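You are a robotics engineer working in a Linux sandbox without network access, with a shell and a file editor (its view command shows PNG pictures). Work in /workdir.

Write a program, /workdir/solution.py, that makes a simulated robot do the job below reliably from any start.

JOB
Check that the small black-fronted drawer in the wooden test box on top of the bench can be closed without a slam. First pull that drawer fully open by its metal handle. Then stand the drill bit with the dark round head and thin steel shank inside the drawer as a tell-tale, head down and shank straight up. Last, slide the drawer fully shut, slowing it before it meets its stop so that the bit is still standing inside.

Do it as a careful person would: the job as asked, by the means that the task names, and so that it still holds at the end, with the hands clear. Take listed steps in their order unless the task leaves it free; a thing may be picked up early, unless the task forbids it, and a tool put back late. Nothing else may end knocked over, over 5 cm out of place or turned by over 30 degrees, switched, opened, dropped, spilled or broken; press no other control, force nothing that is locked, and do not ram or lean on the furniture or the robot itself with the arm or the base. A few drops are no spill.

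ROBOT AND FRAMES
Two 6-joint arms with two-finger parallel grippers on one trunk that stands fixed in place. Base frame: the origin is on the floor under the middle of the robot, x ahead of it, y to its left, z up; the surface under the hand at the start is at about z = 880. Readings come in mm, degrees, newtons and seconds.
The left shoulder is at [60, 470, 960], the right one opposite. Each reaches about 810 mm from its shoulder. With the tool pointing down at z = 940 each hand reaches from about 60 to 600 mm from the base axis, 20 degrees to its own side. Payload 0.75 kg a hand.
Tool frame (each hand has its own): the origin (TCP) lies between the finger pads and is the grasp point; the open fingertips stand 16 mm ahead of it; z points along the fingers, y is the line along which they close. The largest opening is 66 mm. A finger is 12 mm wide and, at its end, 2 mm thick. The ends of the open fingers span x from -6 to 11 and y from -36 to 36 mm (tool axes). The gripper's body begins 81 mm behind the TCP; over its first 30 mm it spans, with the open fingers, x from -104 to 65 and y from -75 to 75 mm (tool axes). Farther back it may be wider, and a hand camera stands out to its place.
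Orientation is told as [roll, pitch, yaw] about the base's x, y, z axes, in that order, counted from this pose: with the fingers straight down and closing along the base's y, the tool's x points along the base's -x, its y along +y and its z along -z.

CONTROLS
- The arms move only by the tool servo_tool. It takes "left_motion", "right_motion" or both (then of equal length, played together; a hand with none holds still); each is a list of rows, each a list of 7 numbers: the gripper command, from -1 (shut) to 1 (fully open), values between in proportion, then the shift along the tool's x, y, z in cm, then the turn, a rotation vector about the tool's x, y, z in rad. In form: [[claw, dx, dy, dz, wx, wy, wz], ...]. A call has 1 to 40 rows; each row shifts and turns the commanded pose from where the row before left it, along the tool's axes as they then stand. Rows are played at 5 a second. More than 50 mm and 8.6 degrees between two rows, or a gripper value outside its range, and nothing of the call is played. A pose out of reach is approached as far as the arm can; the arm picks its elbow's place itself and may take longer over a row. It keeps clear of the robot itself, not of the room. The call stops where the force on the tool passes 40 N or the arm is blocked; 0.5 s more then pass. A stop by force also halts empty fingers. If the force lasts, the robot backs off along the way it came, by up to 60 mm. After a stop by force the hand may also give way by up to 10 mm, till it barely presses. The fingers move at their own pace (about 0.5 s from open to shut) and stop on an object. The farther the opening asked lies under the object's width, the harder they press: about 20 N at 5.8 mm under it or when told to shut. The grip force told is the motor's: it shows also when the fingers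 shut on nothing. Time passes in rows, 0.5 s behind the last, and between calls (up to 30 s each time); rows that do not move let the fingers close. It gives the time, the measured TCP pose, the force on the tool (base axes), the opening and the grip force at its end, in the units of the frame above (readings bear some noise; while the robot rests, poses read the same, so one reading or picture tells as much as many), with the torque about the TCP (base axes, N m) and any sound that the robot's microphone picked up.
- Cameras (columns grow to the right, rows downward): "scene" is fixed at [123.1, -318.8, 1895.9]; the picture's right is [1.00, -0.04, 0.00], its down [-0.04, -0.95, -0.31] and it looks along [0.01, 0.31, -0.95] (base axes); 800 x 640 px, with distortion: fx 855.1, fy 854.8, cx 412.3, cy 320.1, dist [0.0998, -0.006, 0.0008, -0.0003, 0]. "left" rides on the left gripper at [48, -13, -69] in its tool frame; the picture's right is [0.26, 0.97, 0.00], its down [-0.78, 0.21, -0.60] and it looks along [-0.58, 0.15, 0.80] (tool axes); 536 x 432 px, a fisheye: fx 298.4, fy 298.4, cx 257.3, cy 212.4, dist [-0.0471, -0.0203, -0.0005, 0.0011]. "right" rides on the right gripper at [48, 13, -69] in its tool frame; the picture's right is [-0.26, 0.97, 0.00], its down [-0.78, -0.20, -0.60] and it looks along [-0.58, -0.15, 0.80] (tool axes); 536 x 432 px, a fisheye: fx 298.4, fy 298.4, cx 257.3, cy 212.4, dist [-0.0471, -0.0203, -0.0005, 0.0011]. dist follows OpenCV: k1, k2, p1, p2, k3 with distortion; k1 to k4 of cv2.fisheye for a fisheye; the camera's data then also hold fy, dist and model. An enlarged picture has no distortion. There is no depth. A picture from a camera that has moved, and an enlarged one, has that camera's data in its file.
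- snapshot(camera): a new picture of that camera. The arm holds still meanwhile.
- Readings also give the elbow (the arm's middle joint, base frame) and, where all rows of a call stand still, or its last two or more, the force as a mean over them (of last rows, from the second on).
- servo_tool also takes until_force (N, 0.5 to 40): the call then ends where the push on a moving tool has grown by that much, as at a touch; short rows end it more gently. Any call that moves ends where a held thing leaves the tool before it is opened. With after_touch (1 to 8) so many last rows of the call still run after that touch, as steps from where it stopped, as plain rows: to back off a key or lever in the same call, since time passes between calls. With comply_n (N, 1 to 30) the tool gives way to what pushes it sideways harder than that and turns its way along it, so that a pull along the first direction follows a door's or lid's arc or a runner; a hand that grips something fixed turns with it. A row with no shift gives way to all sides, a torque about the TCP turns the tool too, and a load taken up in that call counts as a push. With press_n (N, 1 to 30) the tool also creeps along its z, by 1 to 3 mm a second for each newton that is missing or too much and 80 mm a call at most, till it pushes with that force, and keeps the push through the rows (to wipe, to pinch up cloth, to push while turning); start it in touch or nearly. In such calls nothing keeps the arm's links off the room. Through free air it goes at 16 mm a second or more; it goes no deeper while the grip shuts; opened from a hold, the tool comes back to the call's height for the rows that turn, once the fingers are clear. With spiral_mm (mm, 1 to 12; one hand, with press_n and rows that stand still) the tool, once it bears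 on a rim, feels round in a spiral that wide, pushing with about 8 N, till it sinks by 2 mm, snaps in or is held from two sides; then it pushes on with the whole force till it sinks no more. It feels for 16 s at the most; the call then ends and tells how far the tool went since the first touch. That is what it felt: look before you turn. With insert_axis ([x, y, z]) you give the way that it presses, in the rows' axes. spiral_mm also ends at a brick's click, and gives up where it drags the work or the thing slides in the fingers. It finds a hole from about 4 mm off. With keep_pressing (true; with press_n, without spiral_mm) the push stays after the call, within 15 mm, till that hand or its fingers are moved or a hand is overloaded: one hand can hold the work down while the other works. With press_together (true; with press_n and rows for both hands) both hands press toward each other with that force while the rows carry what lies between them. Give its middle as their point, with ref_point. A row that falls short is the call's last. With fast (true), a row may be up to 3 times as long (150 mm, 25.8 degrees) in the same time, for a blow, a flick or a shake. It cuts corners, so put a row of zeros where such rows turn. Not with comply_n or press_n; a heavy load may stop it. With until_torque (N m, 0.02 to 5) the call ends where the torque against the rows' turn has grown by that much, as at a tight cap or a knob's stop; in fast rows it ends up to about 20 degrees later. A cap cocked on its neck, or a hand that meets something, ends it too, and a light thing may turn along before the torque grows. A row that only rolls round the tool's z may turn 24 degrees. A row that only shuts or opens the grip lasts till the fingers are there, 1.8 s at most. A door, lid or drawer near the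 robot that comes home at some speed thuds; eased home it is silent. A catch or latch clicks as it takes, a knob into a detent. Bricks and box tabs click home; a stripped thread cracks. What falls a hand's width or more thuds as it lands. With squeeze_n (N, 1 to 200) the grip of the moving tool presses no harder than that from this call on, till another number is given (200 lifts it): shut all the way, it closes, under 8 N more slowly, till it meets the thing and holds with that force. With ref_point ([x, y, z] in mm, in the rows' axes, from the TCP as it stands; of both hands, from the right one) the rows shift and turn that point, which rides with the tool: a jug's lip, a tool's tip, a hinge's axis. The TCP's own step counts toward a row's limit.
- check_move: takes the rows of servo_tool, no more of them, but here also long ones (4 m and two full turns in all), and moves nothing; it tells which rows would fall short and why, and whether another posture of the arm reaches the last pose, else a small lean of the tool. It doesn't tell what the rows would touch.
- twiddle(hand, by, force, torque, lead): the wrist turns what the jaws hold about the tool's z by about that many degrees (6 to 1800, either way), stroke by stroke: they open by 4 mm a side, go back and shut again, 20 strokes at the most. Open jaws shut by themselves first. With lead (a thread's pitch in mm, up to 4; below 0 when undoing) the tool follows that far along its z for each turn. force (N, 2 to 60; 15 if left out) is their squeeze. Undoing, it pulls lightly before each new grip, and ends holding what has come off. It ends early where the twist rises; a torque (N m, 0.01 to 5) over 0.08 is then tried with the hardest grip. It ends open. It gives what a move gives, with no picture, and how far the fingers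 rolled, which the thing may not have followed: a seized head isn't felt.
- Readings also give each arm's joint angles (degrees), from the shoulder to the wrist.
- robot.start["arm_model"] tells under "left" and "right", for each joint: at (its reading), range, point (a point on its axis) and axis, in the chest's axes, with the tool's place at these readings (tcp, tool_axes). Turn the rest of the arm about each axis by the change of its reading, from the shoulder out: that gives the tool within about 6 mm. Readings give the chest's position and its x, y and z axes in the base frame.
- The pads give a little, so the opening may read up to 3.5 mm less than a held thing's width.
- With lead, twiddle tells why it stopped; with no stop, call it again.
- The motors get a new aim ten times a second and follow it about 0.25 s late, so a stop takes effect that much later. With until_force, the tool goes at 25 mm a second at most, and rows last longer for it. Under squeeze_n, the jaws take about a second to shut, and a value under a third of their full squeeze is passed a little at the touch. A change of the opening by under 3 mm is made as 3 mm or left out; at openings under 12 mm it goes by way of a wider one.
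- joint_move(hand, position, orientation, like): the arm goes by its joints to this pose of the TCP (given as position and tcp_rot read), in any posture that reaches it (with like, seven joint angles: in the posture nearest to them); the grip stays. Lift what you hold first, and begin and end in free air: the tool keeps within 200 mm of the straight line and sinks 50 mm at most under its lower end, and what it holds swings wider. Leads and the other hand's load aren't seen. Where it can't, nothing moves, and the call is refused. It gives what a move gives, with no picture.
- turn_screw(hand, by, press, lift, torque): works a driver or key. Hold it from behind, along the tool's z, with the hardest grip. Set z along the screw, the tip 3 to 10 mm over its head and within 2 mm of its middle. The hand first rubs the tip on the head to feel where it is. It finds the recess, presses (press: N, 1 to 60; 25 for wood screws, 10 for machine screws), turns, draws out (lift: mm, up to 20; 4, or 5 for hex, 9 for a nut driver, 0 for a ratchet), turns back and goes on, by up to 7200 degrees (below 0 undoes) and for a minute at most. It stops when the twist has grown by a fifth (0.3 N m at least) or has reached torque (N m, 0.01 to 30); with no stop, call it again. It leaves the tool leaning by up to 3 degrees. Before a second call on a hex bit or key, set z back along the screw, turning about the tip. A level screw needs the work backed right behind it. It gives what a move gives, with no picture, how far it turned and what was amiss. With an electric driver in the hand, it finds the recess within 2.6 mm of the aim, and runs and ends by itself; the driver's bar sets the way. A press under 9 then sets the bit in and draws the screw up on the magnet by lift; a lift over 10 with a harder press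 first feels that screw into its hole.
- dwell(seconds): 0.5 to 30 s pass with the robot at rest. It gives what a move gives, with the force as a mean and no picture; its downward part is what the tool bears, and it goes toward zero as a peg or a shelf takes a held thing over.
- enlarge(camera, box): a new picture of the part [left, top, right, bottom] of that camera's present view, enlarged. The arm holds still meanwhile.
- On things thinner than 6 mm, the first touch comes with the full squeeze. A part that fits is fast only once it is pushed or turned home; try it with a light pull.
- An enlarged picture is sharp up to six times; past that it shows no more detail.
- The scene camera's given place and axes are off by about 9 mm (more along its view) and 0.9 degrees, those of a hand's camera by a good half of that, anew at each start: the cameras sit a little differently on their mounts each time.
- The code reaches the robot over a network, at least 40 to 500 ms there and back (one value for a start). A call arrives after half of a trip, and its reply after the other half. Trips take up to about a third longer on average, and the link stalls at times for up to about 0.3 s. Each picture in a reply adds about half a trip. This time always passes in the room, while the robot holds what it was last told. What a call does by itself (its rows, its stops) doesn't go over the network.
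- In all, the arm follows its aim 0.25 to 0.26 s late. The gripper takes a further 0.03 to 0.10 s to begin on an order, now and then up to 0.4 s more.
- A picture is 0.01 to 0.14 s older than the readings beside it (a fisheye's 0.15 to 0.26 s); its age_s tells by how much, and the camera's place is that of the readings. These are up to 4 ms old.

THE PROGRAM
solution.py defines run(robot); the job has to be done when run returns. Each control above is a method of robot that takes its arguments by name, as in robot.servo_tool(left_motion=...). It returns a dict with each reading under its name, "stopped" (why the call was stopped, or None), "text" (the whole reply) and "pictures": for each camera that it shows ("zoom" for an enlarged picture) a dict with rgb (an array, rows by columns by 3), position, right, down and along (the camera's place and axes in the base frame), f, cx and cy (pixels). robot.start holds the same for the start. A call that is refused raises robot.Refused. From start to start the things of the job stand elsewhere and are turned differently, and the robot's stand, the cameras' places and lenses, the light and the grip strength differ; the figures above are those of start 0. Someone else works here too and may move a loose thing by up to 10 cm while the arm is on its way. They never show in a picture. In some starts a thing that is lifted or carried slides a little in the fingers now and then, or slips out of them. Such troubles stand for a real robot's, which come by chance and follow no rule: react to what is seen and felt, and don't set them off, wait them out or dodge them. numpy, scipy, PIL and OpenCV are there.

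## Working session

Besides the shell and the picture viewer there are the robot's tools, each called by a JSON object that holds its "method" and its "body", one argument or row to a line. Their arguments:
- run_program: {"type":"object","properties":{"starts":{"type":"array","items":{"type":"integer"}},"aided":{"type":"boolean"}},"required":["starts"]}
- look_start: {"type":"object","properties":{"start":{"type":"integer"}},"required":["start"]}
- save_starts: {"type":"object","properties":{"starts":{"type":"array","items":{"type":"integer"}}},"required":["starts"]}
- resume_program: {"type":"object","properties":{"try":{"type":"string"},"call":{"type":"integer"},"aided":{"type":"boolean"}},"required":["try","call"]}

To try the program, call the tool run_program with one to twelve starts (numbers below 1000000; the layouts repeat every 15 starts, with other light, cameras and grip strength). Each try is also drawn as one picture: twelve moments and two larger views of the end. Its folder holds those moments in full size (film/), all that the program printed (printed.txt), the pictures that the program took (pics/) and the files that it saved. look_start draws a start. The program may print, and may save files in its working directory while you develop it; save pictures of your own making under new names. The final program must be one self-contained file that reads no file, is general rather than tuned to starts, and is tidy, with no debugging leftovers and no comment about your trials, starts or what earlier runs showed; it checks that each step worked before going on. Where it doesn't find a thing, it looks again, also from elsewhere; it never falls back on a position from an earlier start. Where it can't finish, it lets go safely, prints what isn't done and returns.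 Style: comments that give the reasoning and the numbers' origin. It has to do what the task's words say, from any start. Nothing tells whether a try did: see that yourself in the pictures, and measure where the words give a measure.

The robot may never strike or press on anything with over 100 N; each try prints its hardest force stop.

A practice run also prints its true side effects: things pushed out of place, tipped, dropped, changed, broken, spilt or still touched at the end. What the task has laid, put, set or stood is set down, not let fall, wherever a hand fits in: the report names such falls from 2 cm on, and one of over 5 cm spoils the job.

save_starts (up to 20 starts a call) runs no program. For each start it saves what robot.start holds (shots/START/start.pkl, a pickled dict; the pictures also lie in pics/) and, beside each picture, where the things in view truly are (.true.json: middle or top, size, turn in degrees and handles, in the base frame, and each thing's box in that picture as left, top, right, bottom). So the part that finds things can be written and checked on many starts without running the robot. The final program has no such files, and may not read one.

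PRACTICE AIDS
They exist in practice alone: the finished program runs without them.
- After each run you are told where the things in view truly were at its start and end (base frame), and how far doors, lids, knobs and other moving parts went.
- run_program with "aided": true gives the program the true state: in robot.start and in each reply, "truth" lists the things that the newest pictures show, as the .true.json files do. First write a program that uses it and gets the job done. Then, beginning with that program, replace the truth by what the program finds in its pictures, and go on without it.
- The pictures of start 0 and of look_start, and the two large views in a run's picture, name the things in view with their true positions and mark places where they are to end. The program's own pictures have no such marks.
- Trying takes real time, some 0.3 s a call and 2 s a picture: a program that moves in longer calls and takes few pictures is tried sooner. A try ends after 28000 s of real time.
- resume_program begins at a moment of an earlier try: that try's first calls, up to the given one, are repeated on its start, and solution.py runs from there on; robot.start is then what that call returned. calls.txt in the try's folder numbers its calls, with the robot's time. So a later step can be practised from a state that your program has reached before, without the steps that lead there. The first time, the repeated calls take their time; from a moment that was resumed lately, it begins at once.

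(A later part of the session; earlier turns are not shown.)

```bash
cd /workdir && wc -l src/*.py && cat src/30_job.py
```

```text
  409 src/10_vision.py
  206 src/20_arm.py
  599 src/30_job.py
 1214 total
# ---------------------------------------------------------------------------- the job
# The handle is pinched across its bar from 40 degrees off the upright: one finger goes down between bar and
# front, and the camera looks on from the left.
HANDLE_AXES = leaning(0, 40) @ turn(90 * Z)
HANDLE_PINCH = np.array([3, 0, 5.0])      # the middle of the pads (tool axes)
HANDLE_GAP = 44                           # leaves 17 mm beside the bar, and 9 mm between fingertip and front
BIT_PINCH, BIT_GAP = np.array([2, 0, 7.0]), 32
# The lower the shank is pinched, the further it can slide before it is lost. At 36 mm the fingertips
# are still 10 mm over the head; at 52 mm the hand has more room over the tray's walls.
PINCH_HEIGHTS = (36, 44, 52)
LYING_HEIGHT = 46                         # on a lying bit, a finger that leans over the head must still miss it
TILTS = np.arange(12, 51, 2.0)
MOST_ROLL = 120                           # of the wrist's 175 degrees either way; leaning the hand takes up the rest
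LOW, HIGH = 28 - HANDLE_Z, WALL_Z + 38    # the carried bit's foot clears what lies on the bench, and the tray's wall
FREE_SPOT = np.array([-85, -190, -HANDLE_Z])        # on the bench, 43 mm from its edge and beside the drawer's way
LYING_SPOT = np.array([-70, -215, 10 - HANDLE_Z])   # the pinch of a bit that lies there, whichever way it points

# A way to hold the bit, whose foot is at a point of the drawer's frame, at a height on its shank.
Grip = namedtuple("Grip", "rating foot heading tilt height room side", defaults=(0,))


def persist(step, recover, tries):
    """Does a step, and after a trouble recovers and does it anew."""
    for attempt in range(1, tries + 1):
        try:
            if attempt > 1:
                recover()
            return step()
        except Trouble as trouble:
            if attempt == tries:
                raise
            print(f"Trying again: {trouble}.")


class Job:
    def __init__(self, robot):
        self.left, self.right = Arm(robot, "left"), Arm(robot, "right")
        self.frame = None       # the drawer's axes
        # Each arm's readings are off in their own way, so each keeps its own places.
        self.origin = None      # the shut drawer's handle for the right arm
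        self.shut = None        # the same for the left arm
        self.handle = None      # where the handle is now, for the left arm
        self.held = None        # the bit in the right hand's axes, while it is held
        self.picked = None      # the grip with which it was picked up
        self.pivot = None       # the point of the hand's at which its shank is pinched
        self.regrips = 0
        self.was_lying = False  # whether it lay when it was picked up
        self.may_lie = self.was_over_tray = False
        self.letdowns = []      # where a closer look did not show the bit
        self.failed_spots = []  # where it could not be set down

    def to_base(self, points):
        return np.asarray(points, float) @ self.frame.T + self.origin

    def to_drawer(self, points):
        return (points - self.origin) @ self.frame

    @property
    def out(self):
        """How far the drawer stands out."""
        return 0 if self.shut is None else (self.shut - self.handle) @ self.frame[:, 0]

    # ------------------------------------------------------------------------ getting ready
    def draw_hands_back(self):
        """Brings both hands before the bench's edge, where nothing stands in their way."""
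        self.right.fold_to([190, -250, 1090], leaning(0, 15))
        left = self.left
        if left.place[1] > 340:
            # A tall partition may stand between this hand and the box, from about 170 mm before the shoulder
            # on. Turned sideways the hand reaches only 75 mm ahead, so it passes close by the shoulder.
            left.go([115, max(left.place[1] - 130, 340), 1090], leaning(-90, 0))
            left.go([115, 250, 1090], speed=60)

    def find_drawer(self):
        left = self.left
        places = grid(np.arange(280, 600, 10), np.arange(-100, 300, 10), BENCH_Z + HANDLE_Z + np.array([-15, 0, 15]))
        for y, heading, tilt in ((140, 0, 52), (200, -15, 42), (100, 15, 45), (60, -15, 52)):
            left.go([195, y, 1085], leaning(heading, tilt))
            front = find_front(left.look(), places, np.arange(-24, 25, 8))
            if front:
                # The wrist's readings are off by up to 6 degrees, so a smaller skew says that the box stands square.
                yaw = turn_of(front.axes)[2]
                self.frame = turn((yaw if abs(yaw) > 8 else 0) * Z)
                self.origin = self.handle = left.true_up(front, self.frame)
                return
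        raise Trouble("the drawer was not found")

    def take_bearings(self):
        """Shows the front to the right hand, in about the posture in which it will reach into the drawer."""
        right = self.right
        self.left.go([170, 250, 1085])
        for place, heading in (([-110, -90, 70], 45), ([-140, -70, 80], 30)):
            right.go(self.to_base(place), self.frame @ leaning(heading, 30))
            front = fit_front(right.look(), self.origin, self.frame, 35)
            if front:
                self.origin = right.true_up(front, self.frame)
                return
        raise Trouble("the right camera did not find the drawer")

    # ------------------------------------------------------------------------ the drawer
    def see_front(self, doubt):
        front = fit_front(self.left.look(), self.handle, self.frame, doubt)
        if front:
            self.handle = self.left.true_up(front, self.frame)
        return front

    def find_front_again(self):
        """Looks for the front where it should be, then from beside and all along the drawer's way."""
        left = self.left
        if self.see_front(25):
            return
        places = self.handle + grid(np.arange(-60, 240, 8), [-15, 0, 15], [-15, 0, 15]) @ self.frame.T
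        for shift in ([0, 0, 25], [-20, 30, 0]):
            left.go(left.aim + shift)
            front = find_front(left.look(), places, [turn_of(self.frame)[2]])
            if front:
                self.handle = left.true_up(front, self.frame)
                return
        raise Trouble("the drawer's front was not seen from near")

    def handle_pose(self, back):
        axes = self.frame @ HANDLE_AXES
        # From a little below the fingers' line, the bar is seen against the black front.
        return self.handle - axes @ (HANDLE_PINCH + back * Z) - min(back / 4, 10) * Z, axes

    def grip_handle(self):
        """Closes in on the handle and aims anew from a picture at each stop, since the arm's errors change."""
        left = self.left
        left.go(*self.handle_pose(95))
        self.find_front_again()
        left.lower_to(*self.handle_pose(45), gap=HANDLE_GAP)
        self.see_front(8)
        left.lower_to(*self.handle_pose(20), speed=40)
        self.see_front(4)
        if self.shut is None:
            self.shut = self.handle
        left.bring(*self.handle_pose(0), speed=30)
        left.go(gap=0)
        self.check_handle()

    def check_handle(self):
        if not 3.5 < self.left.gap < 13:        # the 10 mm bar reads 7 to 10 between the soft pads
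            raise Trouble("the handle is not in the fingers")
        self.handle = self.left.place + self.left.axes @ HANDLE_PINCH

    def slide(self, goal):
        """Slides the held drawer to the stop at which it stands out by goal, ever more slowly."""
        left, side = self.left, self.frame[:, 1]
        sense = 1 if goal else -1
        way, strain = -sense * self.frame[:, 0], left.lag(side)
        # At 45 mm/s no jolt could tip the bit: with its heavy head that takes about 300 mm/s.
        for short_of, speed in ((160, 45), (115, 45), (70, 45), (30, 30), (10, 12)):
            step = sense * (goal - self.out) - short_of
            if step > 0:
                # Sideways the aim follows where the runners lead the hand.
                left.go(left.aim + step * way - (left.lag(side) - strain) * side, speed=speed)
                self.check_handle()
                if left.lag(way) > 22:
                    left.go(left.aim - 14 * way, speed=20)
                    raise Trouble("the drawer sticks")
        # The joints move in jerks of several times the speed asked, and the stop is heard from about 30 mm/s on.
        for tries_left in (2, 1, 0):
            thuds = left.thuds
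            stopped = left.feel(way, 45, speed=3)
            self.check_handle()
            if not stopped:
                raise Trouble("the drawer's stop was not felt")
            if left.thuds == thuds:
                return
            print("The drawer was heard at its stop.")
            if tries_left:
                left.go(left.aim - 32 * way, speed=15)
                left.go(left.aim + 14 * way, speed=10)      # takes up the joints' slack again

    def let_handle_go(self):
        left = self.left
        if self.handle is not None and norm(left.place - self.handle) < 70:
            left.go(gap=HANDLE_GAP)
            left.withdraw(85)

    def move_drawer(self, goal):
        self.grip_handle()
        if goal and self.bit_beside_way(HEAD_RADIUS + 40):
            raise Trouble("the bit may be in the drawer's way")
        self.slide(goal)
        self.let_handle_go()
        self.find_front_again()
        # Pictures of the shut drawer agree to about 1.5 mm; over its whole way the arm's errors change by up to 5 mm.
        if self.out < TRAVEL - 9 if goal else self.out > 3.5:
            raise Trouble(f"the drawer stands out by {self.out:.0f} mm")

    # ------------------------------------------------------------------------ finding the bit
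    def watch_bench(self, x=-150, y=-280, heading=0):
        self.right.go(self.to_base([x, y, 140]), self.frame @ leaning(heading, 20), gap=OPEN_GAP)

    def bits_at(self, view, spots):
        # From afar a small lean can't be told from the wrist's error.
        bits = [fit_standing(view, spot, Z)._replace(axis=Z) for spot in spots]
        if self.may_lie:
            bits += [fit_lying(view, spot, np.arange(0, 360, 30)) for spot in spots]
        return bits

    def bits_on(self, view, places):
        """What looks like the bit on those of the places that lie near enough to be seen well."""
        return self.bits_at(view, dark_spots(view, places[norm(places - view.eye) < 430], 8))

    def credit(self, bit):
        """Counts against a find that a closer look has failed to bear out."""
        return merit(bit) - 0.2 * sum(norm(bit.place - place) < 25 for place in self.letdowns)

    def look_into_tray(self):
        """The left hand reaches over the tray best. What it sees is given in the right arm's terms."""
        left = self.left
        waiting = left.aim, left.aim_axes
        left.go(left.aim + 60 * Z)
        left.go(self.shut + self.frame @ [-85, 55, 125], self.frame @ leaning(-90, 15), gap=OPEN_GAP)
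        floor = grid(np.arange(-170, 50, 4), np.arange(-WALL_Y, WALL_Y, 4), [FLOOR_Z + FOOT])
        bits = self.bits_on(left.look(), floor @ self.frame.T + self.shut)
        left.go(waiting[0] + 60 * Z, waiting[1])
        left.go(waiting[0])
        return [bit._replace(place=bit.place + self.origin - self.shut) for bit in bits]

    def find_bit(self):
        """Looks over the bench from one place after the other, and into the tray if the bit has been over it."""
        bench = self.to_base(grid(np.arange(-150, 150, 5), np.arange(-650, 50, 5), [FOOT - HANDLE_Z]))
        bits = []
        for number, lookout in enumerate(((-150, -280, 0), (-150, -480, 0), (-130, -230, 35), (-100, -380, -20))):
            self.watch_bench(*lookout)
            bits += self.bits_on(self.right.look(), bench)
            if number == 0 and self.was_over_tray:
                bits += self.look_into_tray()
            best = max((bit for bit in bits if merit(bit) > 1), key=self.credit, default=None)
            if best and self.credit(best) > (1.15 if lies(best) else 1.25):
                break
        if not best:
            raise Trouble("the bit was not found")
        return best

    def see_bit(self, bit, radius):
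        """Finds the bit again near where it was."""
        view = self.right.look()
        spots = spots_near(view, bit.place, radius)
        if lies(bit):
            bits = [fit_lying(view, spot, heading_of(bit.axis) + np.array([-15, 0, 15])) for spot in spots]
        else:
            bits = [fit_standing(view, spot, bit.axis) for spot in spots]
        best = best_near(bits, bit, radius)
        if likeness(best) < 0.85:
            self.letdowns.append(bit.place)
            raise Trouble("the bit is not where it was seen")
        return best

    def see_how_it_rests(self, find):
        """A standing bit looks just like one that lies pointing away from the camera, so it is seen from two sides."""
        standing, lying = [], []
        for aside in (35, -35):
            heading = self.outward(self.to_drawer(find.place)) + aside
            self.hover(find._replace(axis=Z), Grip(0, None, heading, 25, PINCH_HEIGHTS[0], 0))
            view = self.right.look()
            bits = self.bits_at(view, spots_near(view, find.place, 55))
            standing.append(best_near([bit for bit in bits if not lies(bit)], find, 55))
            lying.append(best_near([bit for bit in bits if lies(bit)], find, 55))
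        lead = sum(map(likeness, lying)) - sum(map(likeness, standing))
        same_way = angle(lying[0].axis, lying[1].axis) < 25
        return max(lying if lead > (0 if same_way else 0.4) else standing, key=likeness)

    # ------------------------------------------------------------------------ choosing the grip
    def outward(self, points):
        """The heading from the right shoulder to points of the drawer's frame."""
        return heading_of(points - self.to_drawer(SHOULDERS["right"]))

    def rate_poses(self, tcps, axes, out):
        """High for a hand that is far from everything, with the elbow bent. Also gives the room itself."""
        room = clearance(tcps, axes, BIT_GAP, MACHINES + drawer_boxes(out), 8)
        strain = np.maximum(16 - reach_left(tcps, axes, self.to_drawer(SHOULDERS["right"])), 0)
        return np.minimum.reduce([room, 6 + room / 3, 11 + room / 12]) - strain ** 2 / 60, room     # more counts ever less

    def upright_grips(self, feet, headings, height, out):
        """For each tilt the best grip of the upright bit among the feet and headings."""
        foot, heading = np.repeat(feet, len(headings), axis=0), np.tile(headings, len(feet))
        best = []
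        for tilt in TILTS:
            axes = leaning(heading, tilt)
            rating, room = self.rate_poses(foot + height * Z - axes @ BIT_PINCH, axes, out)
            rating -= np.abs(heading - self.outward(foot)) / 40 + abs(tilt - 26) / 8
< truncated lines 291-307 >
...], -HANDLE_Z)

        def rating(pair):
            low, high = sorted(grip.rating for grip in pair)
            return low + high / 2 - self.cost_of(pair[0].tilt - pair[1].tilt) - pair[0].height / 4

        pairs = []
        for height in PINCH_HEIGHTS:
            picks = self.upright_grips(foot[None], np.arange(-60, 91, 5.0), height, self.out)
            pairs += itertools.product(picks, self.places_in_tray(height))
        return max(pairs, key=rating)[0]

    def grip_for_lying(self, bit, detour=9):
        """A grip across the shank. Only one from about straight above, with the head on the camera's side, lets the
        hand stand the bit up; any other means laying it down once more, and so is rated lower by detour.
        """
        head, axis = self.to_drawer(bit.place), bit.axis @ self.frame
        flip, tilt, side = grid([0, 180], np.arange(-15, 36, 5), np.arange(-20, 21, 10)).T
        roll = wrap(heading_of(axis) + flip - self.outward(head))
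        heading = self.outward(head) + roll
        axes = leaning(heading, tilt, side)
        tcps = head + (LYING_HEIGHT - FOOT) * axis - axes @ BIT_PINCH
        rating, room = np.min([self.rate_poses(tcps - back * axes[..., 2], axes, self.out) for back in (0, 55, 110)], axis=0)
        rating -= np.abs(side) / 5 + np.abs(tilt) / 10 + detour * ((flip > 0) | (tilt > 20))
        rating[(np.abs(roll) > MOST_ROLL) | ((flip > 0) & (tilt < 0))] = -np.inf
        i = np.argmax(rating)
        return Grip(rating[i], head - FOOT * axis, heading[i], tilt[i], LYING_HEIGHT, room[i], side[i])

    def choose_grip(self, bit, doubt):
        grip = self.grip_for_lying(bit) if lies(bit) else self.grip_for_standing(bit)
        if grip.room < -doubt:
            self.letdowns.append(bit.place)
            raise Trouble("there is no room for the hand at the bit")
        return grip

    # ------------------------------------------------------------------------ picking the bit up
    def bit_pose(self, bit, grip, back):
        axes = self.frame @ leaning(grip.heading, grip.tilt, grip.side)
        # Coming in a little from below keeps the head well inside the picture.
        return bit.place + (grip.height - FOOT) * bit.axis - axes @ (BIT_PINCH + back * (Z - X / 8)), axes

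    def hover(self, bit, grip):
        """Brings the hand before a bit that was seen from afar, as near as it has room."""
        for back in range(110, 220, 15):
            place, axes = self.bit_pose(bit, grip, back)
            if self.rate_poses(self.to_drawer(place)[None], (self.frame.T @ axes)[None], self.out)[1][0] > 8:
                break
        self.right.go(place, axes)

    def pick_bit(self):
        right = self.right
        bit = self.find_bit()
        if self.may_lie:
            bit = self.see_how_it_rests(bit)
        # A find from afar may be 40 mm off, one from near 14 mm.
        self.hover(bit, self.choose_grip(bit, 40))
        bit = self.see_bit(bit, 55)
        grip = self.choose_grip(bit, 14)
        # If someone moves the bit meanwhile, the hand must not follow it sideways with the fingers beside it.
        for back, radius in ((55, 24), (30 if lies(bit) else 22, 12)):
            right.lower_to(*self.bit_pose(bit, grip, back), gap=BIT_GAP, speed=25 + back)
            bit = self.see_bit(bit, radius)
        place, axes = self.bit_pose(bit, grip, 0)
        if lies(bit):       # the fingertips have to go right down to the ground
            right.bring(place + 10 * Z, axes, speed=30)
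            right.feel(-Z, 25)
        else:
            right.bring(place, axes, speed=30)
            bit = self.see_bit(bit, 9)._replace(axis=bit.axis)
            if norm(self.bit_pose(bit, grip, 0)[0] - right.place) > 3.5:
                right.bring(*self.bit_pose(bit, grip, 0), speed=20)
        self.held = Bit((bit.place - right.place) @ right.axes, bit.axis @ right.axes)
        self.picked, self.pivot, self.was_lying = grip, None, lies(bit)
        right.go(gap=0)
        self.check_bit()
        if not lies(bit) and abs(grip.foot[1]) > FRONT_Y:
            self.origin = self.origin + (self.foot()[2] + HANDLE_Z) * Z     # the best measure of heights so far
        right.go(right.aim + 40 * Z, speed=20)
        self.check_bit()

    def holds_bit(self):
        return self.right.asked_gap == 0 and 4 < self.right.gap < 13       # the 10 mm shank reads 6 to 9

    def check_bit(self):
        """Makes sure that the bit is in the fingers, and sees how it sits there now.

        The fingers hide much of the shank, but that runs from the head to where it is pinched.
        """
        right = self.right
        view = right.look()
        if not self.holds_bit():
            raise Trouble("the bit is not in the fingers")
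        # It can only slide and turn in the plane between the pads.
        heads = self.held.place + grid(np.arange(-24, 33, 2), [0], np.arange(-24, 41, 2))
        spots = [right.place + right.axes @ self.held.place] + dark_spots(view, heads @ right.axes.T + right.place, 1)
        best = max((fit_head(view, spot, right.axes @ self.held.axis) for spot in spots), key=likeness)
        head = (best.place - right.place) @ right.axes
        if best.head < 0.6 or abs(head[1]) > 8 or norm(head - self.held.place) > 55:
            # It is before something as dark, or behind the tray's wall.
            head = self.held.place
        if self.pivot is None:
            self.pivot = head + (self.picked.height - FOOT) * self.held.axis
        self.held = Bit(head, unit(self.pivot - head))

    def held_tilt(self):
        """The hand's tilt at which the held bit is upright."""
        return np.degrees(np.arctan2(-self.held.axis[0], -self.held.axis[2]))

    def held_height(self):
        """How far from its foot the bit is pinched now."""
        return norm(self.pivot - self.held.place) + FOOT

    def foot(self):
        """Where the held bit's foot is, in the drawer's frame."""
        return self.to_drawer(self.right.place + self.right.axes @ (self.held.place - FOOT * self.held.axis))

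    # ------------------------------------------------------------------------ carrying it and setting it down
    def carrying_pose(self, foot, grip):
        """The pose that puts the held bit's foot at a point; the hand leans more where the arm would not reach."""
        for tilt in grip.tilt + np.arange(25):
            axes = self.frame @ leaning(grip.heading, tilt)
            place = self.to_base(foot) - axes @ (self.held.place - FOOT * self.held.axis)
            if reach_left(place, axes, SHOULDERS["right"]) > -4:
                break
        return place, axes

    def carry(self, foot, grip, speed, via=()):
        self.right.go(*self.carrying_pose(foot, grip), speed=speed, via=[self.carrying_pose(point, grip) for point in via])
        self.check_bit()

    def carry_beside(self, y, grip):
        """Carries the bit low over the free strip of the bench, to beside the drawer's way."""
        foot = self.foot()
        if foot[0] > -40:
            self.carry([-60, foot[1], LOW], self.picked, 80)
        self.carry([-60, y, LOW], grip, 80)

    def set_down(self, spot, grip):
        """Lowers the bit till it is felt to stand, and lets go."""
        right = self.right
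        self.carry(spot + np.clip(self.foot()[2] - spot[2], 25, 40) * Z, grip, 40)
        self.carry(spot + 12 * Z, grip, 30)
        touched = right.feel(-Z, 42)
        self.check_bit()
        # The heights that the arm reads are mostly good to 5 mm, so a touch well higher up is the hand's, not
        # the bit's. If that happens at one spot after the other, it is the reading that is off.
        if not touched or self.foot()[2] - spot[2] > min(10 + 6 * len(self.failed_spots), 22):
            self.failed_spots.append(spot)
            raise Trouble("the bit did not come to stand")
        right.go(gap=BIT_GAP)
        right.withdraw(45)

    def right_fallen_bit(self):
        """Stands the bit, which was picked up lying, on the bench; or first lays it so that a better grip is to be had."""
        right, grip = self.right, self.picked
        # At this height the hand's body passes over the machines, and out of the tray the bit clears its wall.
        height = HIGH if self.foot()[1] > -FRONT_Y else 30
        axes = self.frame @ leaning(grip.heading, max(grip.tilt, 0))
        right.go(self.to_base([*self.to_drawer(right.aim)[:2], height]), axes, speed=60)
        right.go(self.to_base([*LYING_SPOT[:2], height]), speed=80)
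        self.check_bit()
        if 0 < self.held_tilt() < 124:
            # The hand turns till it is about level, and its camera hangs before the bench's edge. What
            # is left of the bit's lean is less than the 33 degrees at which it would tip.
            right.go(axes=self.frame @ leaning(20, 20))
            self.set_down(FREE_SPOT, grip._replace(heading=20, tilt=min(self.held_tilt() - 4, 98)))
        else:
            tilt = min(grip.tilt, 15)
            right.go(axes=self.frame @ leaning(self.heading_for_laying(tilt), tilt))
            right.lower_to(self.to_base(LYING_SPOT + 30 * Z), right.aim_axes)
            right.feel(-Z, 45)
            right.go(gap=BIT_GAP)
            right.withdraw(45)

    def heading_for_laying(self, tilt):
        """The hand's heading that leaves most room both to lay the held bit down and to grip it anew."""
        right, grip = self.right, self.picked
        headings = self.outward(LYING_SPOT) + np.arange(-MOST_ROLL, MOST_ROLL + 1, 15)
        axes = leaning(headings, tilt)
        now = self.rate_poses(LYING_SPOT - axes @ BIT_PINCH, axes, self.out)[0]
        pointings = heading_of(right.axes @ self.held.axis) + headings - grip.heading
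        later = [self.grip_for_lying(Bit(self.to_base(LYING_SPOT) - (LYING_HEIGHT - FOOT) * axis, axis), 99).rating
                 for axis in turn(np.outer(pointings, Z)) @ turn(LYING_SLOPE * Y) @ X]
        return headings[np.argmax(np.minimum(now, later))]

    def has_slid(self):
        """Whether the bit had better be gripped anew before it is lifted high; but that is not done over and over."""
        return self.held_height() > max(self.picked.height + 8, 50) and self.foot()[1] < -WALL_Y and self.regrips < 3

    def take_bit(self):
        """Ends with the bit held upright and firmly."""
        self.right.go()
        if self.holds_bit():
            self.check_bit()
        for _ in range(6):
            if not self.holds_bit():
                self.pick_bit()
            if self.was_lying:
                self.right_fallen_bit()
            elif self.has_slid():
                self.regrips += 1
                still_there = norm(self.foot()[:2] - self.picked.foot[:2]) < 20
                grip = self.picked if still_there else self.picked._replace(foot=FREE_SPOT, heading=30)
                self.set_down(grip.foot, grip._replace(tilt=self.held_tilt()))
            else:
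                return
            self.raise_right_hand()
        raise Trouble("no good grip of the bit was had")

    def put_bit_in(self):
        self.take_bit()
        grip = max(self.places_in_tray(self.held_height()),
                   key=lambda grip: grip.rating - self.cost_of(grip.tilt - self.held_tilt()))
        over_wall = []
        if self.foot()[1] < -WALL_Y:
            self.carry_beside(-160, grip)
            if self.has_slid():
                raise Trouble("the bit slid in the fingers")
            # High over the bench a fall would do the most harm, so this stretch is short and has no halt.
            over_wall = [[-60, -150, HIGH], [-60, -70, HIGH]]
        self.was_over_tray = True
        self.carry(grip.foot + 45 * Z, grip, 130, via=over_wall)
        self.set_down(grip.foot, grip)
        self.raise_right_hand()
        self.watch_bench()
        bit = max(self.look_into_tray(), key=merit, default=None)
        if not bit or lies(bit) or likeness(bit) < 0.95:
            raise Trouble("the bit is not seen standing in the drawer")

    def raise_right_hand(self):
        """Takes the right hand up from where it is, with the bit or without."""
        right = self.right
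        if self.holds_bit():
            foot = self.foot()
            over_tray = foot[1] > -FRONT_Y and self.out > 50
            right.go(right.aim + max((HIGH if over_tray else LOW + 10) - foot[2], 0) * Z, speed=50)
        elif self.to_drawer(right.place)[2] < 110:
            right.withdraw(35)
            right.go(right.aim + max(115 - self.to_drawer(right.aim)[2], 0) * Z, speed=80)

    def after_trouble_with_bit(self):
        self.may_lie = True
        self.raise_right_hand()

    # ------------------------------------------------------------------------ the three steps
    def open_drawer(self):
        for step in (self.draw_hands_back, self.find_drawer, self.take_bearings):
            persist(step, lambda: None, 3)
        persist(self.clear_and_pull, self.let_handle_go, 4)
        self.left.go(self.left.aim + 70 * Y)

    def bit_beside_way(self, distance):
        """Whether the bit is seen on the bench within that distance of where the drawer's front will pass."""
        return not self.holds_bit() and self.to_drawer(self.find_bit().place)[1] > -(FRONT_Y + distance)

    def clear_and_pull(self):
        # The hand reaches 75 mm to either side; where the open drawer would crowd it, the bit is picked up first.
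        if self.bit_beside_way(75 + 30):
            persist(self.hold_bit_aside, self.after_trouble_with_bit, 8)
        self.move_drawer(TRAVEL)

    def hold_bit_aside(self):
        self.take_bit()
        self.carry_beside(-195, self.picked._replace(heading=55))

    def stand_bit(self):
        persist(self.put_bit_in, self.after_trouble_with_bit, 8)

    def shut_drawer(self):
        persist(lambda: self.move_drawer(0), self.let_handle_go, 4)

    def put_bit_back(self):
        if self.origin is None:
            return
        self.raise_right_hand()
        if self.holds_bit():
            grip = self.picked._replace(heading=30, tilt=self.held_tilt())
            self.carry([*FREE_SPOT[:2], max(self.foot()[2], LOW)], grip, 60)
            self.set_down(FREE_SPOT, grip)


def run(robot):
    job = Job(robot)
    steps = {"the drawer is not fully open": job.open_drawer,
             "the bit does not stand in the drawer": job.stand_bit,
             "the drawer is not shut on the bit": job.shut_drawer}
    for number, step in enumerate(steps.values()):
        try:
            step()
        except (Trouble, robot.Refused) as trouble:
            print(f"Giving up: {trouble}. Not done: {'; '.join(list(steps)[number:])}.")
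            for let_go in (job.let_handle_go, job.put_bit_back):
                try:
                    let_go()
                except (Trouble, robot.Refused) as further:
                    print(f"While letting go: {further}.")
            return
    print("The drawer was opened fully and eased shut again with the bit standing in it.")
```

```bash
cd /workdir && cat src/10_vision.py
```

```text
import itertools
from collections import namedtuple

import cv2
import numpy as np
from scipy.spatial.transform import Rotation

# ---------------------------------------------------------------------------- measures (mm, degrees)
# The drawer's frame has its origin in the middle of the handle's bar, x into the box, y left, z up.
# The sizes of drawer, bit, fingers and bench machines were measured in camera pictures.
BENCH_Z = 880                    # given; only a first guess, every grasp is aimed by a close picture
HANDLE_Z = 68                    # the bar over the bench
FRONT_X, FRONT_Y, FRONT_Z = 35, 124.7, 49.7     # face of the black front, its half width and half height
BAR_RADIUS, LEG_Y = 4.7, 45
TRAVEL = 220                     # from shut to the runners' stop
FLOOR_Z, WALL_Z, WALL_Y = -29, 35, 94           # the tray's floor, top and inner face of its side walls
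HEAD_RADIUS, HEAD_HEIGHT, SHANK_RADIUS, BIT_LENGTH = 12.9, 14, 4.9, 69
LYING_SLOPE = 8.3                # a fallen bit rests on its head's rim and its tip
OPEN_GAP = 66
X, Y, Z = np.eye(3)


# ---------------------------------------------------------------------------- geometry
def norm(v):
    return np.linalg.norm(v, axis=-1)


def unit(v):
    return v / (norm(v)[..., None] + 1e-9)


def turn(vector):
    return Rotation.from_rotvec(np.asarray(vector, float), degrees=True).as_matrix()


def turn_of(matrix):
    return Rotation.from_matrix(matrix).as_rotvec(degrees=True)


def angle(a, b):
    return np.degrees(np.arccos(np.clip(unit(a) @ unit(b), -1, 1)))


def swing(a, b):
    """The smallest turn that takes the direction a to b."""
    return turn(unit(np.cross(a, b)) * angle(a, b))


def heading_of(v):
    return np.degrees(np.arctan2(v[..., 1], v[..., 0]))


def wrap(degrees):
    return (degrees + 180) % 360 - 180


def grid(*ranges):
    return np.stack(np.meshgrid(*ranges, indexing="ij"), axis=-1).reshape(-1, len(ranges)).astype(float)


# ---------------------------------------------------------------------------- pictures
class View:
    """A fisheye picture with its camera's place; pixels that show nothing of the room are NaN."""

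    def __init__(self, picture, eye, axes):
        self.eye, self.axes = eye, axes
        self.focal = np.array([picture["f"], picture["fy"]])
        self.centre = np.array([picture["cx"], picture["cy"]])
        self.dist = picture["dist"]
        self.image = cv2.GaussianBlur(picture["rgb"].astype(np.float32), (0, 0), 0.7)
        rows, cols = np.indices(self.image.shape[:2])
        # The lens's circle of light ends at about 55 degrees.
        self.image[np.hypot(cols - self.centre[0], rows - self.centre[1]) > 0.96 * self.focal[0]] = np.nan

    def pixel(self, points):
        seen = (points - self.eye) @ self.axes
        side = norm(seen[..., :2]) + 1e-9
        a = np.minimum(np.arctan2(side, seen[..., 2]), 1.4)
        k, s = self.dist, a * a
        radius = a * (1 + s * (k[0] + s * (k[1] + s * (k[2] + s * k[3]))))
        return seen[..., :2] * (radius / side)[..., None] * self.focal + self.centre

    def colour(self, pixels):
        table = np.zeros((pixels.size // 2000 + 1, 1000, 2), np.float32)    # remap takes only short rows
        table.flat[:pixels.size] = pixels.ravel()
        colours = cv2.remap(self.image, table, None, cv2.INTER_LINEAR, borderValue=(np.nan,) * 3)
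        return colours.reshape(-1, 3)[:pixels.size // 2].reshape(*pixels.shape[:-1], 3)

    def lightness(self, points):
        """On a log scale, so that differences do not depend on the exposure."""
        return np.log(self.colour(self.pixel(points)).mean(axis=-1) + 15)

    def hide_fingers(self, tcp, axes, gap):
        mask = np.zeros(self.image.shape[:2], np.uint8)
        for side in (-1, 1):
            points = finger_points(gap, side)
            outline = self.pixel(points[points[:, 2] >= -60] @ axes.T + tcp)        # the rest lies behind the camera
            cv2.fillConvexPoly(mask, cv2.convexHull(outline.astype(np.int32)), 1)
        self.image[cv2.dilate(mask, np.ones((7, 7), np.uint8)) > 0] = np.nan


# A thing's outline is a table of samples on its edges. Each row holds a point, the edge's direction, the
# way to its lighter side, and whether that side is sure to be lighter (else any change of colour counts).
def edge(a, b, light, count, sure=True):
    a, b = np.array(a, float), np.array(b, float)
    points = a + (b - a) * ((np.arange(count) + 0.5) / count)[:, None]
    return np.hstack([points, np.tile([*unit(b - a), *light, sure], (count, 1))])


def rod(a, b, radius, eye, count, outside, sure=True):
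    """The two flanks of a round rod as seen from the eye; outside is 1 for a dark rod, -1 for a light one."""
    a, b = np.array(a, float), np.array(b, float)
    along = unit(b - a)
    to_eye = eye - a - along * ((eye - a) @ along)
    near = radius / max(norm(to_eye), 1.01 * radius)
    flanks = [near * unit(to_eye) + side * np.sqrt(1 - near ** 2) * np.cross(along, unit(to_eye)) for side in (-1, 1)]
    return np.vstack([edge(a + radius * out, b + radius * out, outside * out, count, sure) for out in flanks])


def rim(height, radius, facing, eye, count, sure):
    """That part of an upright cylinder's top (facing 1) or bottom rim (-1) that bounds it as seen from the eye."""
    a = np.linspace(0, 2 * np.pi, count, endpoint=False)
    out = np.stack([np.cos(a), np.sin(a), 0 * a], axis=1)
    points = radius * out + height * Z
    bounds = (((eye - points) * out).sum(axis=1) > 0) != (facing * (eye[2] - height) > 0)
    return np.hstack([points, np.cross(Z, out), unit(out + facing * Z), np.full((count, 1), sure)])[bounds]


def trace(view, edges, place, axes):
    """Where the edges lie in the picture for one pose or many, and the ways along and across them."""
    points, ahead, light = (edges[:, i:i + 3] @ np.swapaxes(axes, -1, -2) for i in (0, 3, 6))
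    points = points + place[..., None, :]
    pixels = view.pixel(points)
    along = unit(view.pixel(points + ahead) - pixels)
    across = along[..., ::-1] * [1, -1]
    across *= np.sign((across * (view.pixel(points + light) - pixels)).sum(axis=-1))[..., None]
    return pixels, along, across


def colour_step(light, dark, sure):
    """The rise from dark to light, and the level that it has to be measured against."""
    change = light - dark
    rise = np.where(sure, change.mean(axis=-1), np.sqrt((change ** 2).mean(axis=-1)))
    return np.nan_to_num(rise), np.nan_to_num((light + dark).mean(axis=-1)) / 2 + 25


def support(view, edges, places, axes, width, enough):
    """How well each of many poses explains the picture; faint edges count like strong ones from enough on."""
    pixels, _, across = trace(view, edges, places, axes)
    rise, level = colour_step(view.colour(pixels + width * across), view.colour(pixels - width * across), edges[:, 9] > 0)
    return np.tanh(rise / level / enough).mean(axis=-1)


def match(view, edges, place, axes, reach):
    """Looks up to reach pixels across each edge sample for the nearest clear step of colour."""
    pixels, along, across = trace(view, edges, place, axes)
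    offsets = np.arange(-reach - 1.5, reach + 1.6, 0.5)
    line = pixels[:, None] + offsets[:, None] * across[:, None]
    profile = sum(view.colour(line + d * along[:, None]) for d in (-1.5, 0, 1.5)) / 3
    middle = len(offsets) // 2
    visible = np.isfinite(profile[:, middle - 4:middle + 5]).all(axis=(1, 2))
    rise, level = colour_step(profile[:, 4:], profile[:, :-4], edges[:, 9:] > 0)
    peak = (rise[:, 1:-1] >= rise[:, :-2]) & (rise[:, 1:-1] > rise[:, 2:])
    contrast = np.where(peak, (rise / level)[:, 1:-1], 0)
    offsets = offsets[3:-3]
    enough = np.where(edges[:, 9:] > 0, 0.3, 0.08)
    best = np.argmax(np.minimum(contrast, enough) * (1 - 0.5 * (offsets / reach) ** 2), axis=1)
    n = np.arange(len(best))
    before, top, after = rise[n, best], rise[n, best + 1], rise[n, best + 2]
    found = visible & (contrast[n, best] > 0.04)        # the grain of the picture stays under 4 %
    strength = found * np.minimum(contrast[n, best] / enough[:, 0], 1)
    shift = np.clip(0.25 * (before - after) / np.minimum(before - 2 * top + after, -1e-6), -0.5, 0.5)
    offset = offsets[best] + shift
    return pixels + offset[:, None] * across, across, offset, strength, visible


class Fit:
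    """The pose at which an outline lies on the picture's edges.

    outline(eye) gives the edges as seen from a point in the thing's own frame. The fit begins at the given pose,
    searches with one reach after the other, and is held near prior by slack (3 x mm, 3 x degrees).
    """

    def __init__(self, view, outline, place, axes, slack, reaches, prior=None):
        place0, axes0 = prior or (place, axes)
        stiffness = 1 / np.array(slack, float) ** 2
        change = np.concatenate([place - place0, turn_of(axes @ axes0.T)])
        for reach in reaches:
            edges = outline((view.eye - place) @ axes)
            target, across, _, strength, _ = match(view, edges, place, axes, reach)
            for _ in range(4):
                trials = change + np.vstack([np.zeros(6), 0.01 * np.eye(6)])
                points = edges[:, :3] @ np.swapaxes(turn(trials[:, 3:]) @ axes0, 1, 2) + place0 + trials[:, None, :3]
                misses = ((view.pixel(points) - target) * across).sum(axis=-1)
                slope = (misses[1:] - misses[0]) / 0.01
                weighted = slope * (strength > 0) / (1 + (misses[0] / max(0.8, reach / 4)) ** 2)
                change = change - np.linalg.solve(weighted @ slope.T + np.diag(stiffness),
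                                                  weighted @ misses[0] + stiffness * change)
            place, axes = place0 + change[:3], turn(change[3:]) @ axes0
        self.place, self.axes = place, axes
        self.edges = outline((view.eye - place) @ axes)
        _, _, offset, self.strength, self.visible = match(view, self.edges, place, axes, 4)
        # From near, a round thing's facets stand off its outline by some 0.5 mm.
        self.hits = (self.strength > 0) & (np.abs(offset) < max(1.5, 0.5 * view.focal[0] / norm(place - view.eye) + 0.4))

    def share(self, part=slice(None), least=1):
        """The share of a part's visible samples that lie on an edge; at least so many are asked for."""
        return self.hits[part].sum() / max(self.visible[part].sum(), least)

    def clear_share(self, part=slice(None)):
        """The same for a small thing, for which shadows and wood grain might pass: faint edges count less."""
        return (self.hits * self.strength)[part].sum() / max(self.visible[part].sum(), 20)


def best_apart(places, scores, spacing, count):
    """The numbers of the best scores whose places lie apart."""
    picks, scores = [], scores.copy()
    while len(picks) < count and np.isfinite(scores.max()):
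        picks.append(np.argmax(scores))
        scores[norm(places - places[picks[-1]]) < spacing] = -np.inf
    return picks


# ---------------------------------------------------------------------------- the fingers
# Cuts through a finger from tip to root (tool axes): z, from x to x, and from y to y beyond half the opening.
FINGER = np.array([(16, -2, 10, 0, 2), (-29, -25, 17, 3, 24), (-50, -37, 27, 5, 25), (-60, -33, 27, 6, 25),
                   (-81, -22, 22, 6, 25)], float)


def finger_points(gap, side):
    """Points on the four edges of a finger."""
    z = np.array([16, 5, -6, -17, -29, -40, -50, -60, -81.0])
    x0, x1, y0, y1 = (np.interp(-z, -FINGER[:, 0], column) for column in FINGER.T[1:])
    return np.vstack([np.stack([x, side * (y + gap / 2), z], axis=1) for x in (x0, x1) for y in (y0, y1)])


def find_fingers(view):
    """Fits the open black fingers in a view whose camera is given in tool axes."""
    edges = []
    for side in (-1, 1):
        y = side * (OPEN_GAP / 2 + 0.3)
        near, far = (9.2, y, 16), (-1.1, y, 16)
        edges += [edge(near, far, Z, 6), edge(far, (-18.9, y + side * 4.7, -35), -X, 14),
                  edge(near, (16.4, y + side * 16.2, -20), X, 14)]
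    edges = np.vstack(edges)
    shifts = grid(*[np.arange(-14, 15, 2)] * 3)         # the mount is off by up to about 12 mm
    best = shifts[np.argmax(support(view, edges[::2], shifts, np.eye(3), 4, 0.8))]
    return Fit(view, lambda eye: edges, best, np.eye(3), [4, 4, 5, 0.4, 0.4, 0.4], (6, 3, 3), (np.zeros(3), np.eye(3)))


# ---------------------------------------------------------------------------- the drawer's front
def front_outline(eye):
    """The black front within its lighter surroundings, and the bright handle before it."""
    x, y, z = FRONT_X, FRONT_Y, FRONT_Z
    panel = np.vstack([edge((x, 4 - y, s * z), (x, y - 4, s * z), s * Z, 36) for s in (-1, 1)]
                      + [edge((x, s * y, 4 - z), (x, s * y, z - 4), s * Y, 14) for s in (-1, 1)])
    # Seen from steeply above, the bar covers the middle of the lower edge.
    at_bar = panel[:, :3] + (eye - panel[:, :3]) * x / (x - eye[0])
    covered = (np.abs(at_bar[:, 1]) < LEG_Y + 6) & (np.abs(at_bar[:, 2]) < 14)
    legs = [rod((12, s * LEG_Y, 0), (x - 4, s * LEG_Y, 0), BAR_RADIUS - 0.4, eye, 4, -1) for s in (-1, 1)]
    return np.vstack([panel[~covered], rod((0, 12 - LEG_Y, 0), (0, LEG_Y - 12, 0), BAR_RADIUS, eye, 12, -1), *legs])


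def fit_front(view, place, axes, doubt):
    """Finds the front within about doubt (mm) of a pose, which may also be askew by some degrees.

    Several edges run side by side here, and a fit settles on the nearest. So a crowd of poses is bred first:
    the best are changed at random in ever smaller steps.
    """
    chance = np.random.default_rng(0)
    places, turns = place[None], axes[None]
    for step in doubt * 0.6 ** np.arange(1, 7):
        edges = front_outline((view.eye - places[0]) @ turns[0])[::2]
        parents = chance.integers(len(places), size=1500)
        places = np.vstack([places, places[parents] + chance.normal(0, step, (1500, 3))])
        turns = np.vstack([turns, turn(chance.normal(0, 0.3 + step / 8, (1500, 3))) @ turns[parents]])
        width = 1.5 + 0.7 * step * view.focal[0] / norm(place - view.eye)
        best = best_apart(places, support(view, edges, places, turns, width, 0.5), step / 2, 40)
        places, turns = places[best], turns[best]
    poses = [(place, axes), *zip(places[:8], turns)]
    fits = [Fit(view, front_outline, *pose, [10, 10, 10, 3, 3, 3], (5, 3, 3)) for pose in poses]
    fit = max(fits, key=lambda fit: fit.hits.sum())
    panel = fit.edges[:, 0] > FRONT_X - 1
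    return fit if fit.share(panel, 30) > 0.8 and fit.share(~panel, 16) > 0.4 else None


def find_front(view, places, yaws):
    """Tries the places and yaws for a dark panel of the front's size, and fits front and handle at the best."""
    border = [(y, s * FRONT_Z, 0, s) for y in np.linspace(-100, 100, 6) for s in (-1, 1)]
    border = np.array(border + [(s * FRONT_Y, z, s, 0) for z in (-25, 25) for s in (-1, 1)])
    points, out = np.insert(border[:, :2], 0, FRONT_X, axis=1), np.insert(border[:, 2:], 0, 0, axis=1)
    turns, scores = turn(np.outer(yaws, Z)), []
    for axes in turns:
        light, dark = (view.lightness((points + d * out) @ axes.T + places[:, None]) for d in (14, -12))
        scores.append(np.nan_to_num(np.clip(light - dark, -1, 1), nan=0.2).mean(axis=1))
    fits = [fit_front(view, places[i], turns[np.argmax(scores, axis=0)[i]], 25)
            for i in best_apart(places, np.max(scores, axis=0), 40, 3)]
    return max(filter(None, fits), key=lambda fit: fit.hits.sum(), default=None)


# ---------------------------------------------------------------------------- the bit
# Its frame has the origin in the middle of the head, and z along the shank.
FOOT = HEAD_HEIGHT / 2
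TIP = BIT_LENGTH - FOOT


def head_outline(eye):
    edges = np.vstack([rod(-FOOT * Z, (FOOT - 1) * Z, HEAD_RADIUS, eye, 3, 1),
                       rim(-FOOT, HEAD_RADIUS - 0.2, -1, eye, 32, True), rim(FOOT - 0.5, HEAD_RADIUS - 0.2, 1, eye, 32, True)])
    # The shank stands before a part of the head's rim, or behind it.
    off_shank = np.abs(edges[:, :3] @ unit(np.cross(Z, eye))) > SHANK_RADIUS + 1.5
    return edges[off_shank | (edges[:, 2] < 0)]


def shank_outline(eye):
    """The steel mirrors the room, so it may be lighter or darker than what lies behind it. Its end shows as a disc."""
    return np.vstack([rod((FOOT + 4) * Z, (TIP - 3) * Z, SHANK_RADIUS, eye, 14, 1, False),
                      rim(TIP - 0.4, SHANK_RADIUS - 0.4, 1, eye, 14, False), rim(TIP - 1, SHANK_RADIUS, -1, eye, 14, False)])


def bit_outline(eye):
    return np.vstack([head_outline(eye), shank_outline(eye)])


# head and shank are the shares of their outlines that the picture bears out.
Bit = namedtuple("Bit", "place axis head shank", defaults=(1, 1))


def fit_head(view, place, axis):
    per_mm = view.focal[0] / norm(place - view.eye)
    reaches = (round(8 * per_mm) + 2, round(2 * per_mm) + 2, 3)
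    head = Fit(view, head_outline, place, swing(Z, axis), [15, 15, 15, 3, 3, 3], reaches)
    return Bit(head.place, axis, head.clear_share(), 0)


def fit_whole(view, place, axes, reach):
    whole = Fit(view, bit_outline, place, axes, [10, 10, 10, 3, 3, 3], (round(reach) + 1, 2))
    on_head = whole.edges[:, 9] > 0
    return Bit(whole.place, whole.axes[:, 2], whole.clear_share(on_head), whole.clear_share(~on_head))


def fit_shank(view, head):
    """Swings the shank up to 15 degrees off the head's axis, to where both its flanks show."""
    axes = swing(Z, head.axis)
    leans = grid(*[np.arange(-15, 15.1, 1.0)] * 2, [0])
    trials = axes @ turn(leans)
    width = max(1.2, 0.6 * view.focal[0] / norm(head.place + TIP * head.axis - view.eye))   # half a step, in pixels
    scores = support(view, shank_outline((view.eye - head.place) @ axes), head.place, trials, width, 0.12)
    return fit_whole(view, head.place, trials[np.argmax(scores - 0.05 * (norm(leans) / 15) ** 2)], width)


def fit_standing(view, place, axis):
    head = fit_head(view, place, axis)
    swung = fit_shank(view, head)
    # Beside something as dark the head's fit may run off, so the given pose is tried as a whole, too.
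    reach = 2 * view.focal[0] / norm(place - view.eye) + 1
    bit = max(swung, fit_whole(view, place, swing(Z, axis), reach), key=likeness)
    # In some light the shank can't be told from the wood that it mirrors; then the head alone counts.
    return bit if bit.shank > 0.7 and bit.head > head.head - 0.07 else head._replace(shank=min(swung.shank, 0.7))


def fit_lying(view, place, headings):
    """Fits a fallen bit whose shank points about along one of the headings."""
    axes = turn(np.outer(headings, Z)) @ turn(LYING_SLOPE * Y) @ X
    bit = max((fit_shank(view, fit_head(view, place, axis)) for axis in axes), key=likeness)
    # The picture gives the line on which the tip is seen, and the slope tells where on that line it is.
    sight = bit.place + TIP * bit.axis - view.eye
    tip = view.eye + sight * (bit.place[2] + TIP * axes[0, 2] - view.eye[2]) / sight[2]
    return bit._replace(axis=unit(tip - bit.place))


def lies(bit):
    return bit.axis[2] < 0.7


def likeness(bit):
    """Above 1 for the true bit: its head shows all round, or the shank makes up for what is hidden of it."""
    return bit.head + 0.4 * bit.shank


def merit(bit):
    """A standing bit looks much like one that lies pointing away, so lying needs the better likeness."""
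    return likeness(bit) - 0.15 * lies(bit)


def dark_spots(view, places, count):
    """Those of the places that look most like a dark spot of the head's size with light all round it."""
    sight = unit(places - view.eye)
    side = unit(np.cross(sight, view.axes[:, 1]))
    a = np.linspace(0, 2 * np.pi, 12, endpoint=False)[:, None]
    circle = np.cos(a) * side[:, None] + np.sin(a) * np.cross(sight, side)[:, None]
    inner = np.nan_to_num(view.lightness(places[:, None] + 7 * circle), nan=6)
    outer = np.nan_to_num(view.lightness(places[:, None] + 21 * circle), nan=0)
    # A third of either ring may fall on the shank, or on something dark close by.
    inner, outer = np.sort(inner, axis=1)[:, :8], np.sort(outer, axis=1)[:, 4:]
    scores = (outer[:, 0] + outer.mean(axis=1) - inner[:, -1] - inner.mean(axis=1)) / 2
    return [places[i] for i in best_apart(places, scores, 25, count) if scores[i] > 0.35]


def spots_near(view, place, radius):
    near = np.arange(-radius, radius + 1, 3)
    return [place] + dark_spots(view, place + grid(near, near, [0]), 3)


def best_near(bits, known, radius):
    near = [bit for bit in bits if norm(bit.place - known.place) < radius]
    return max(near, key=likeness, default=known._replace(head=0, shank=0))
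```

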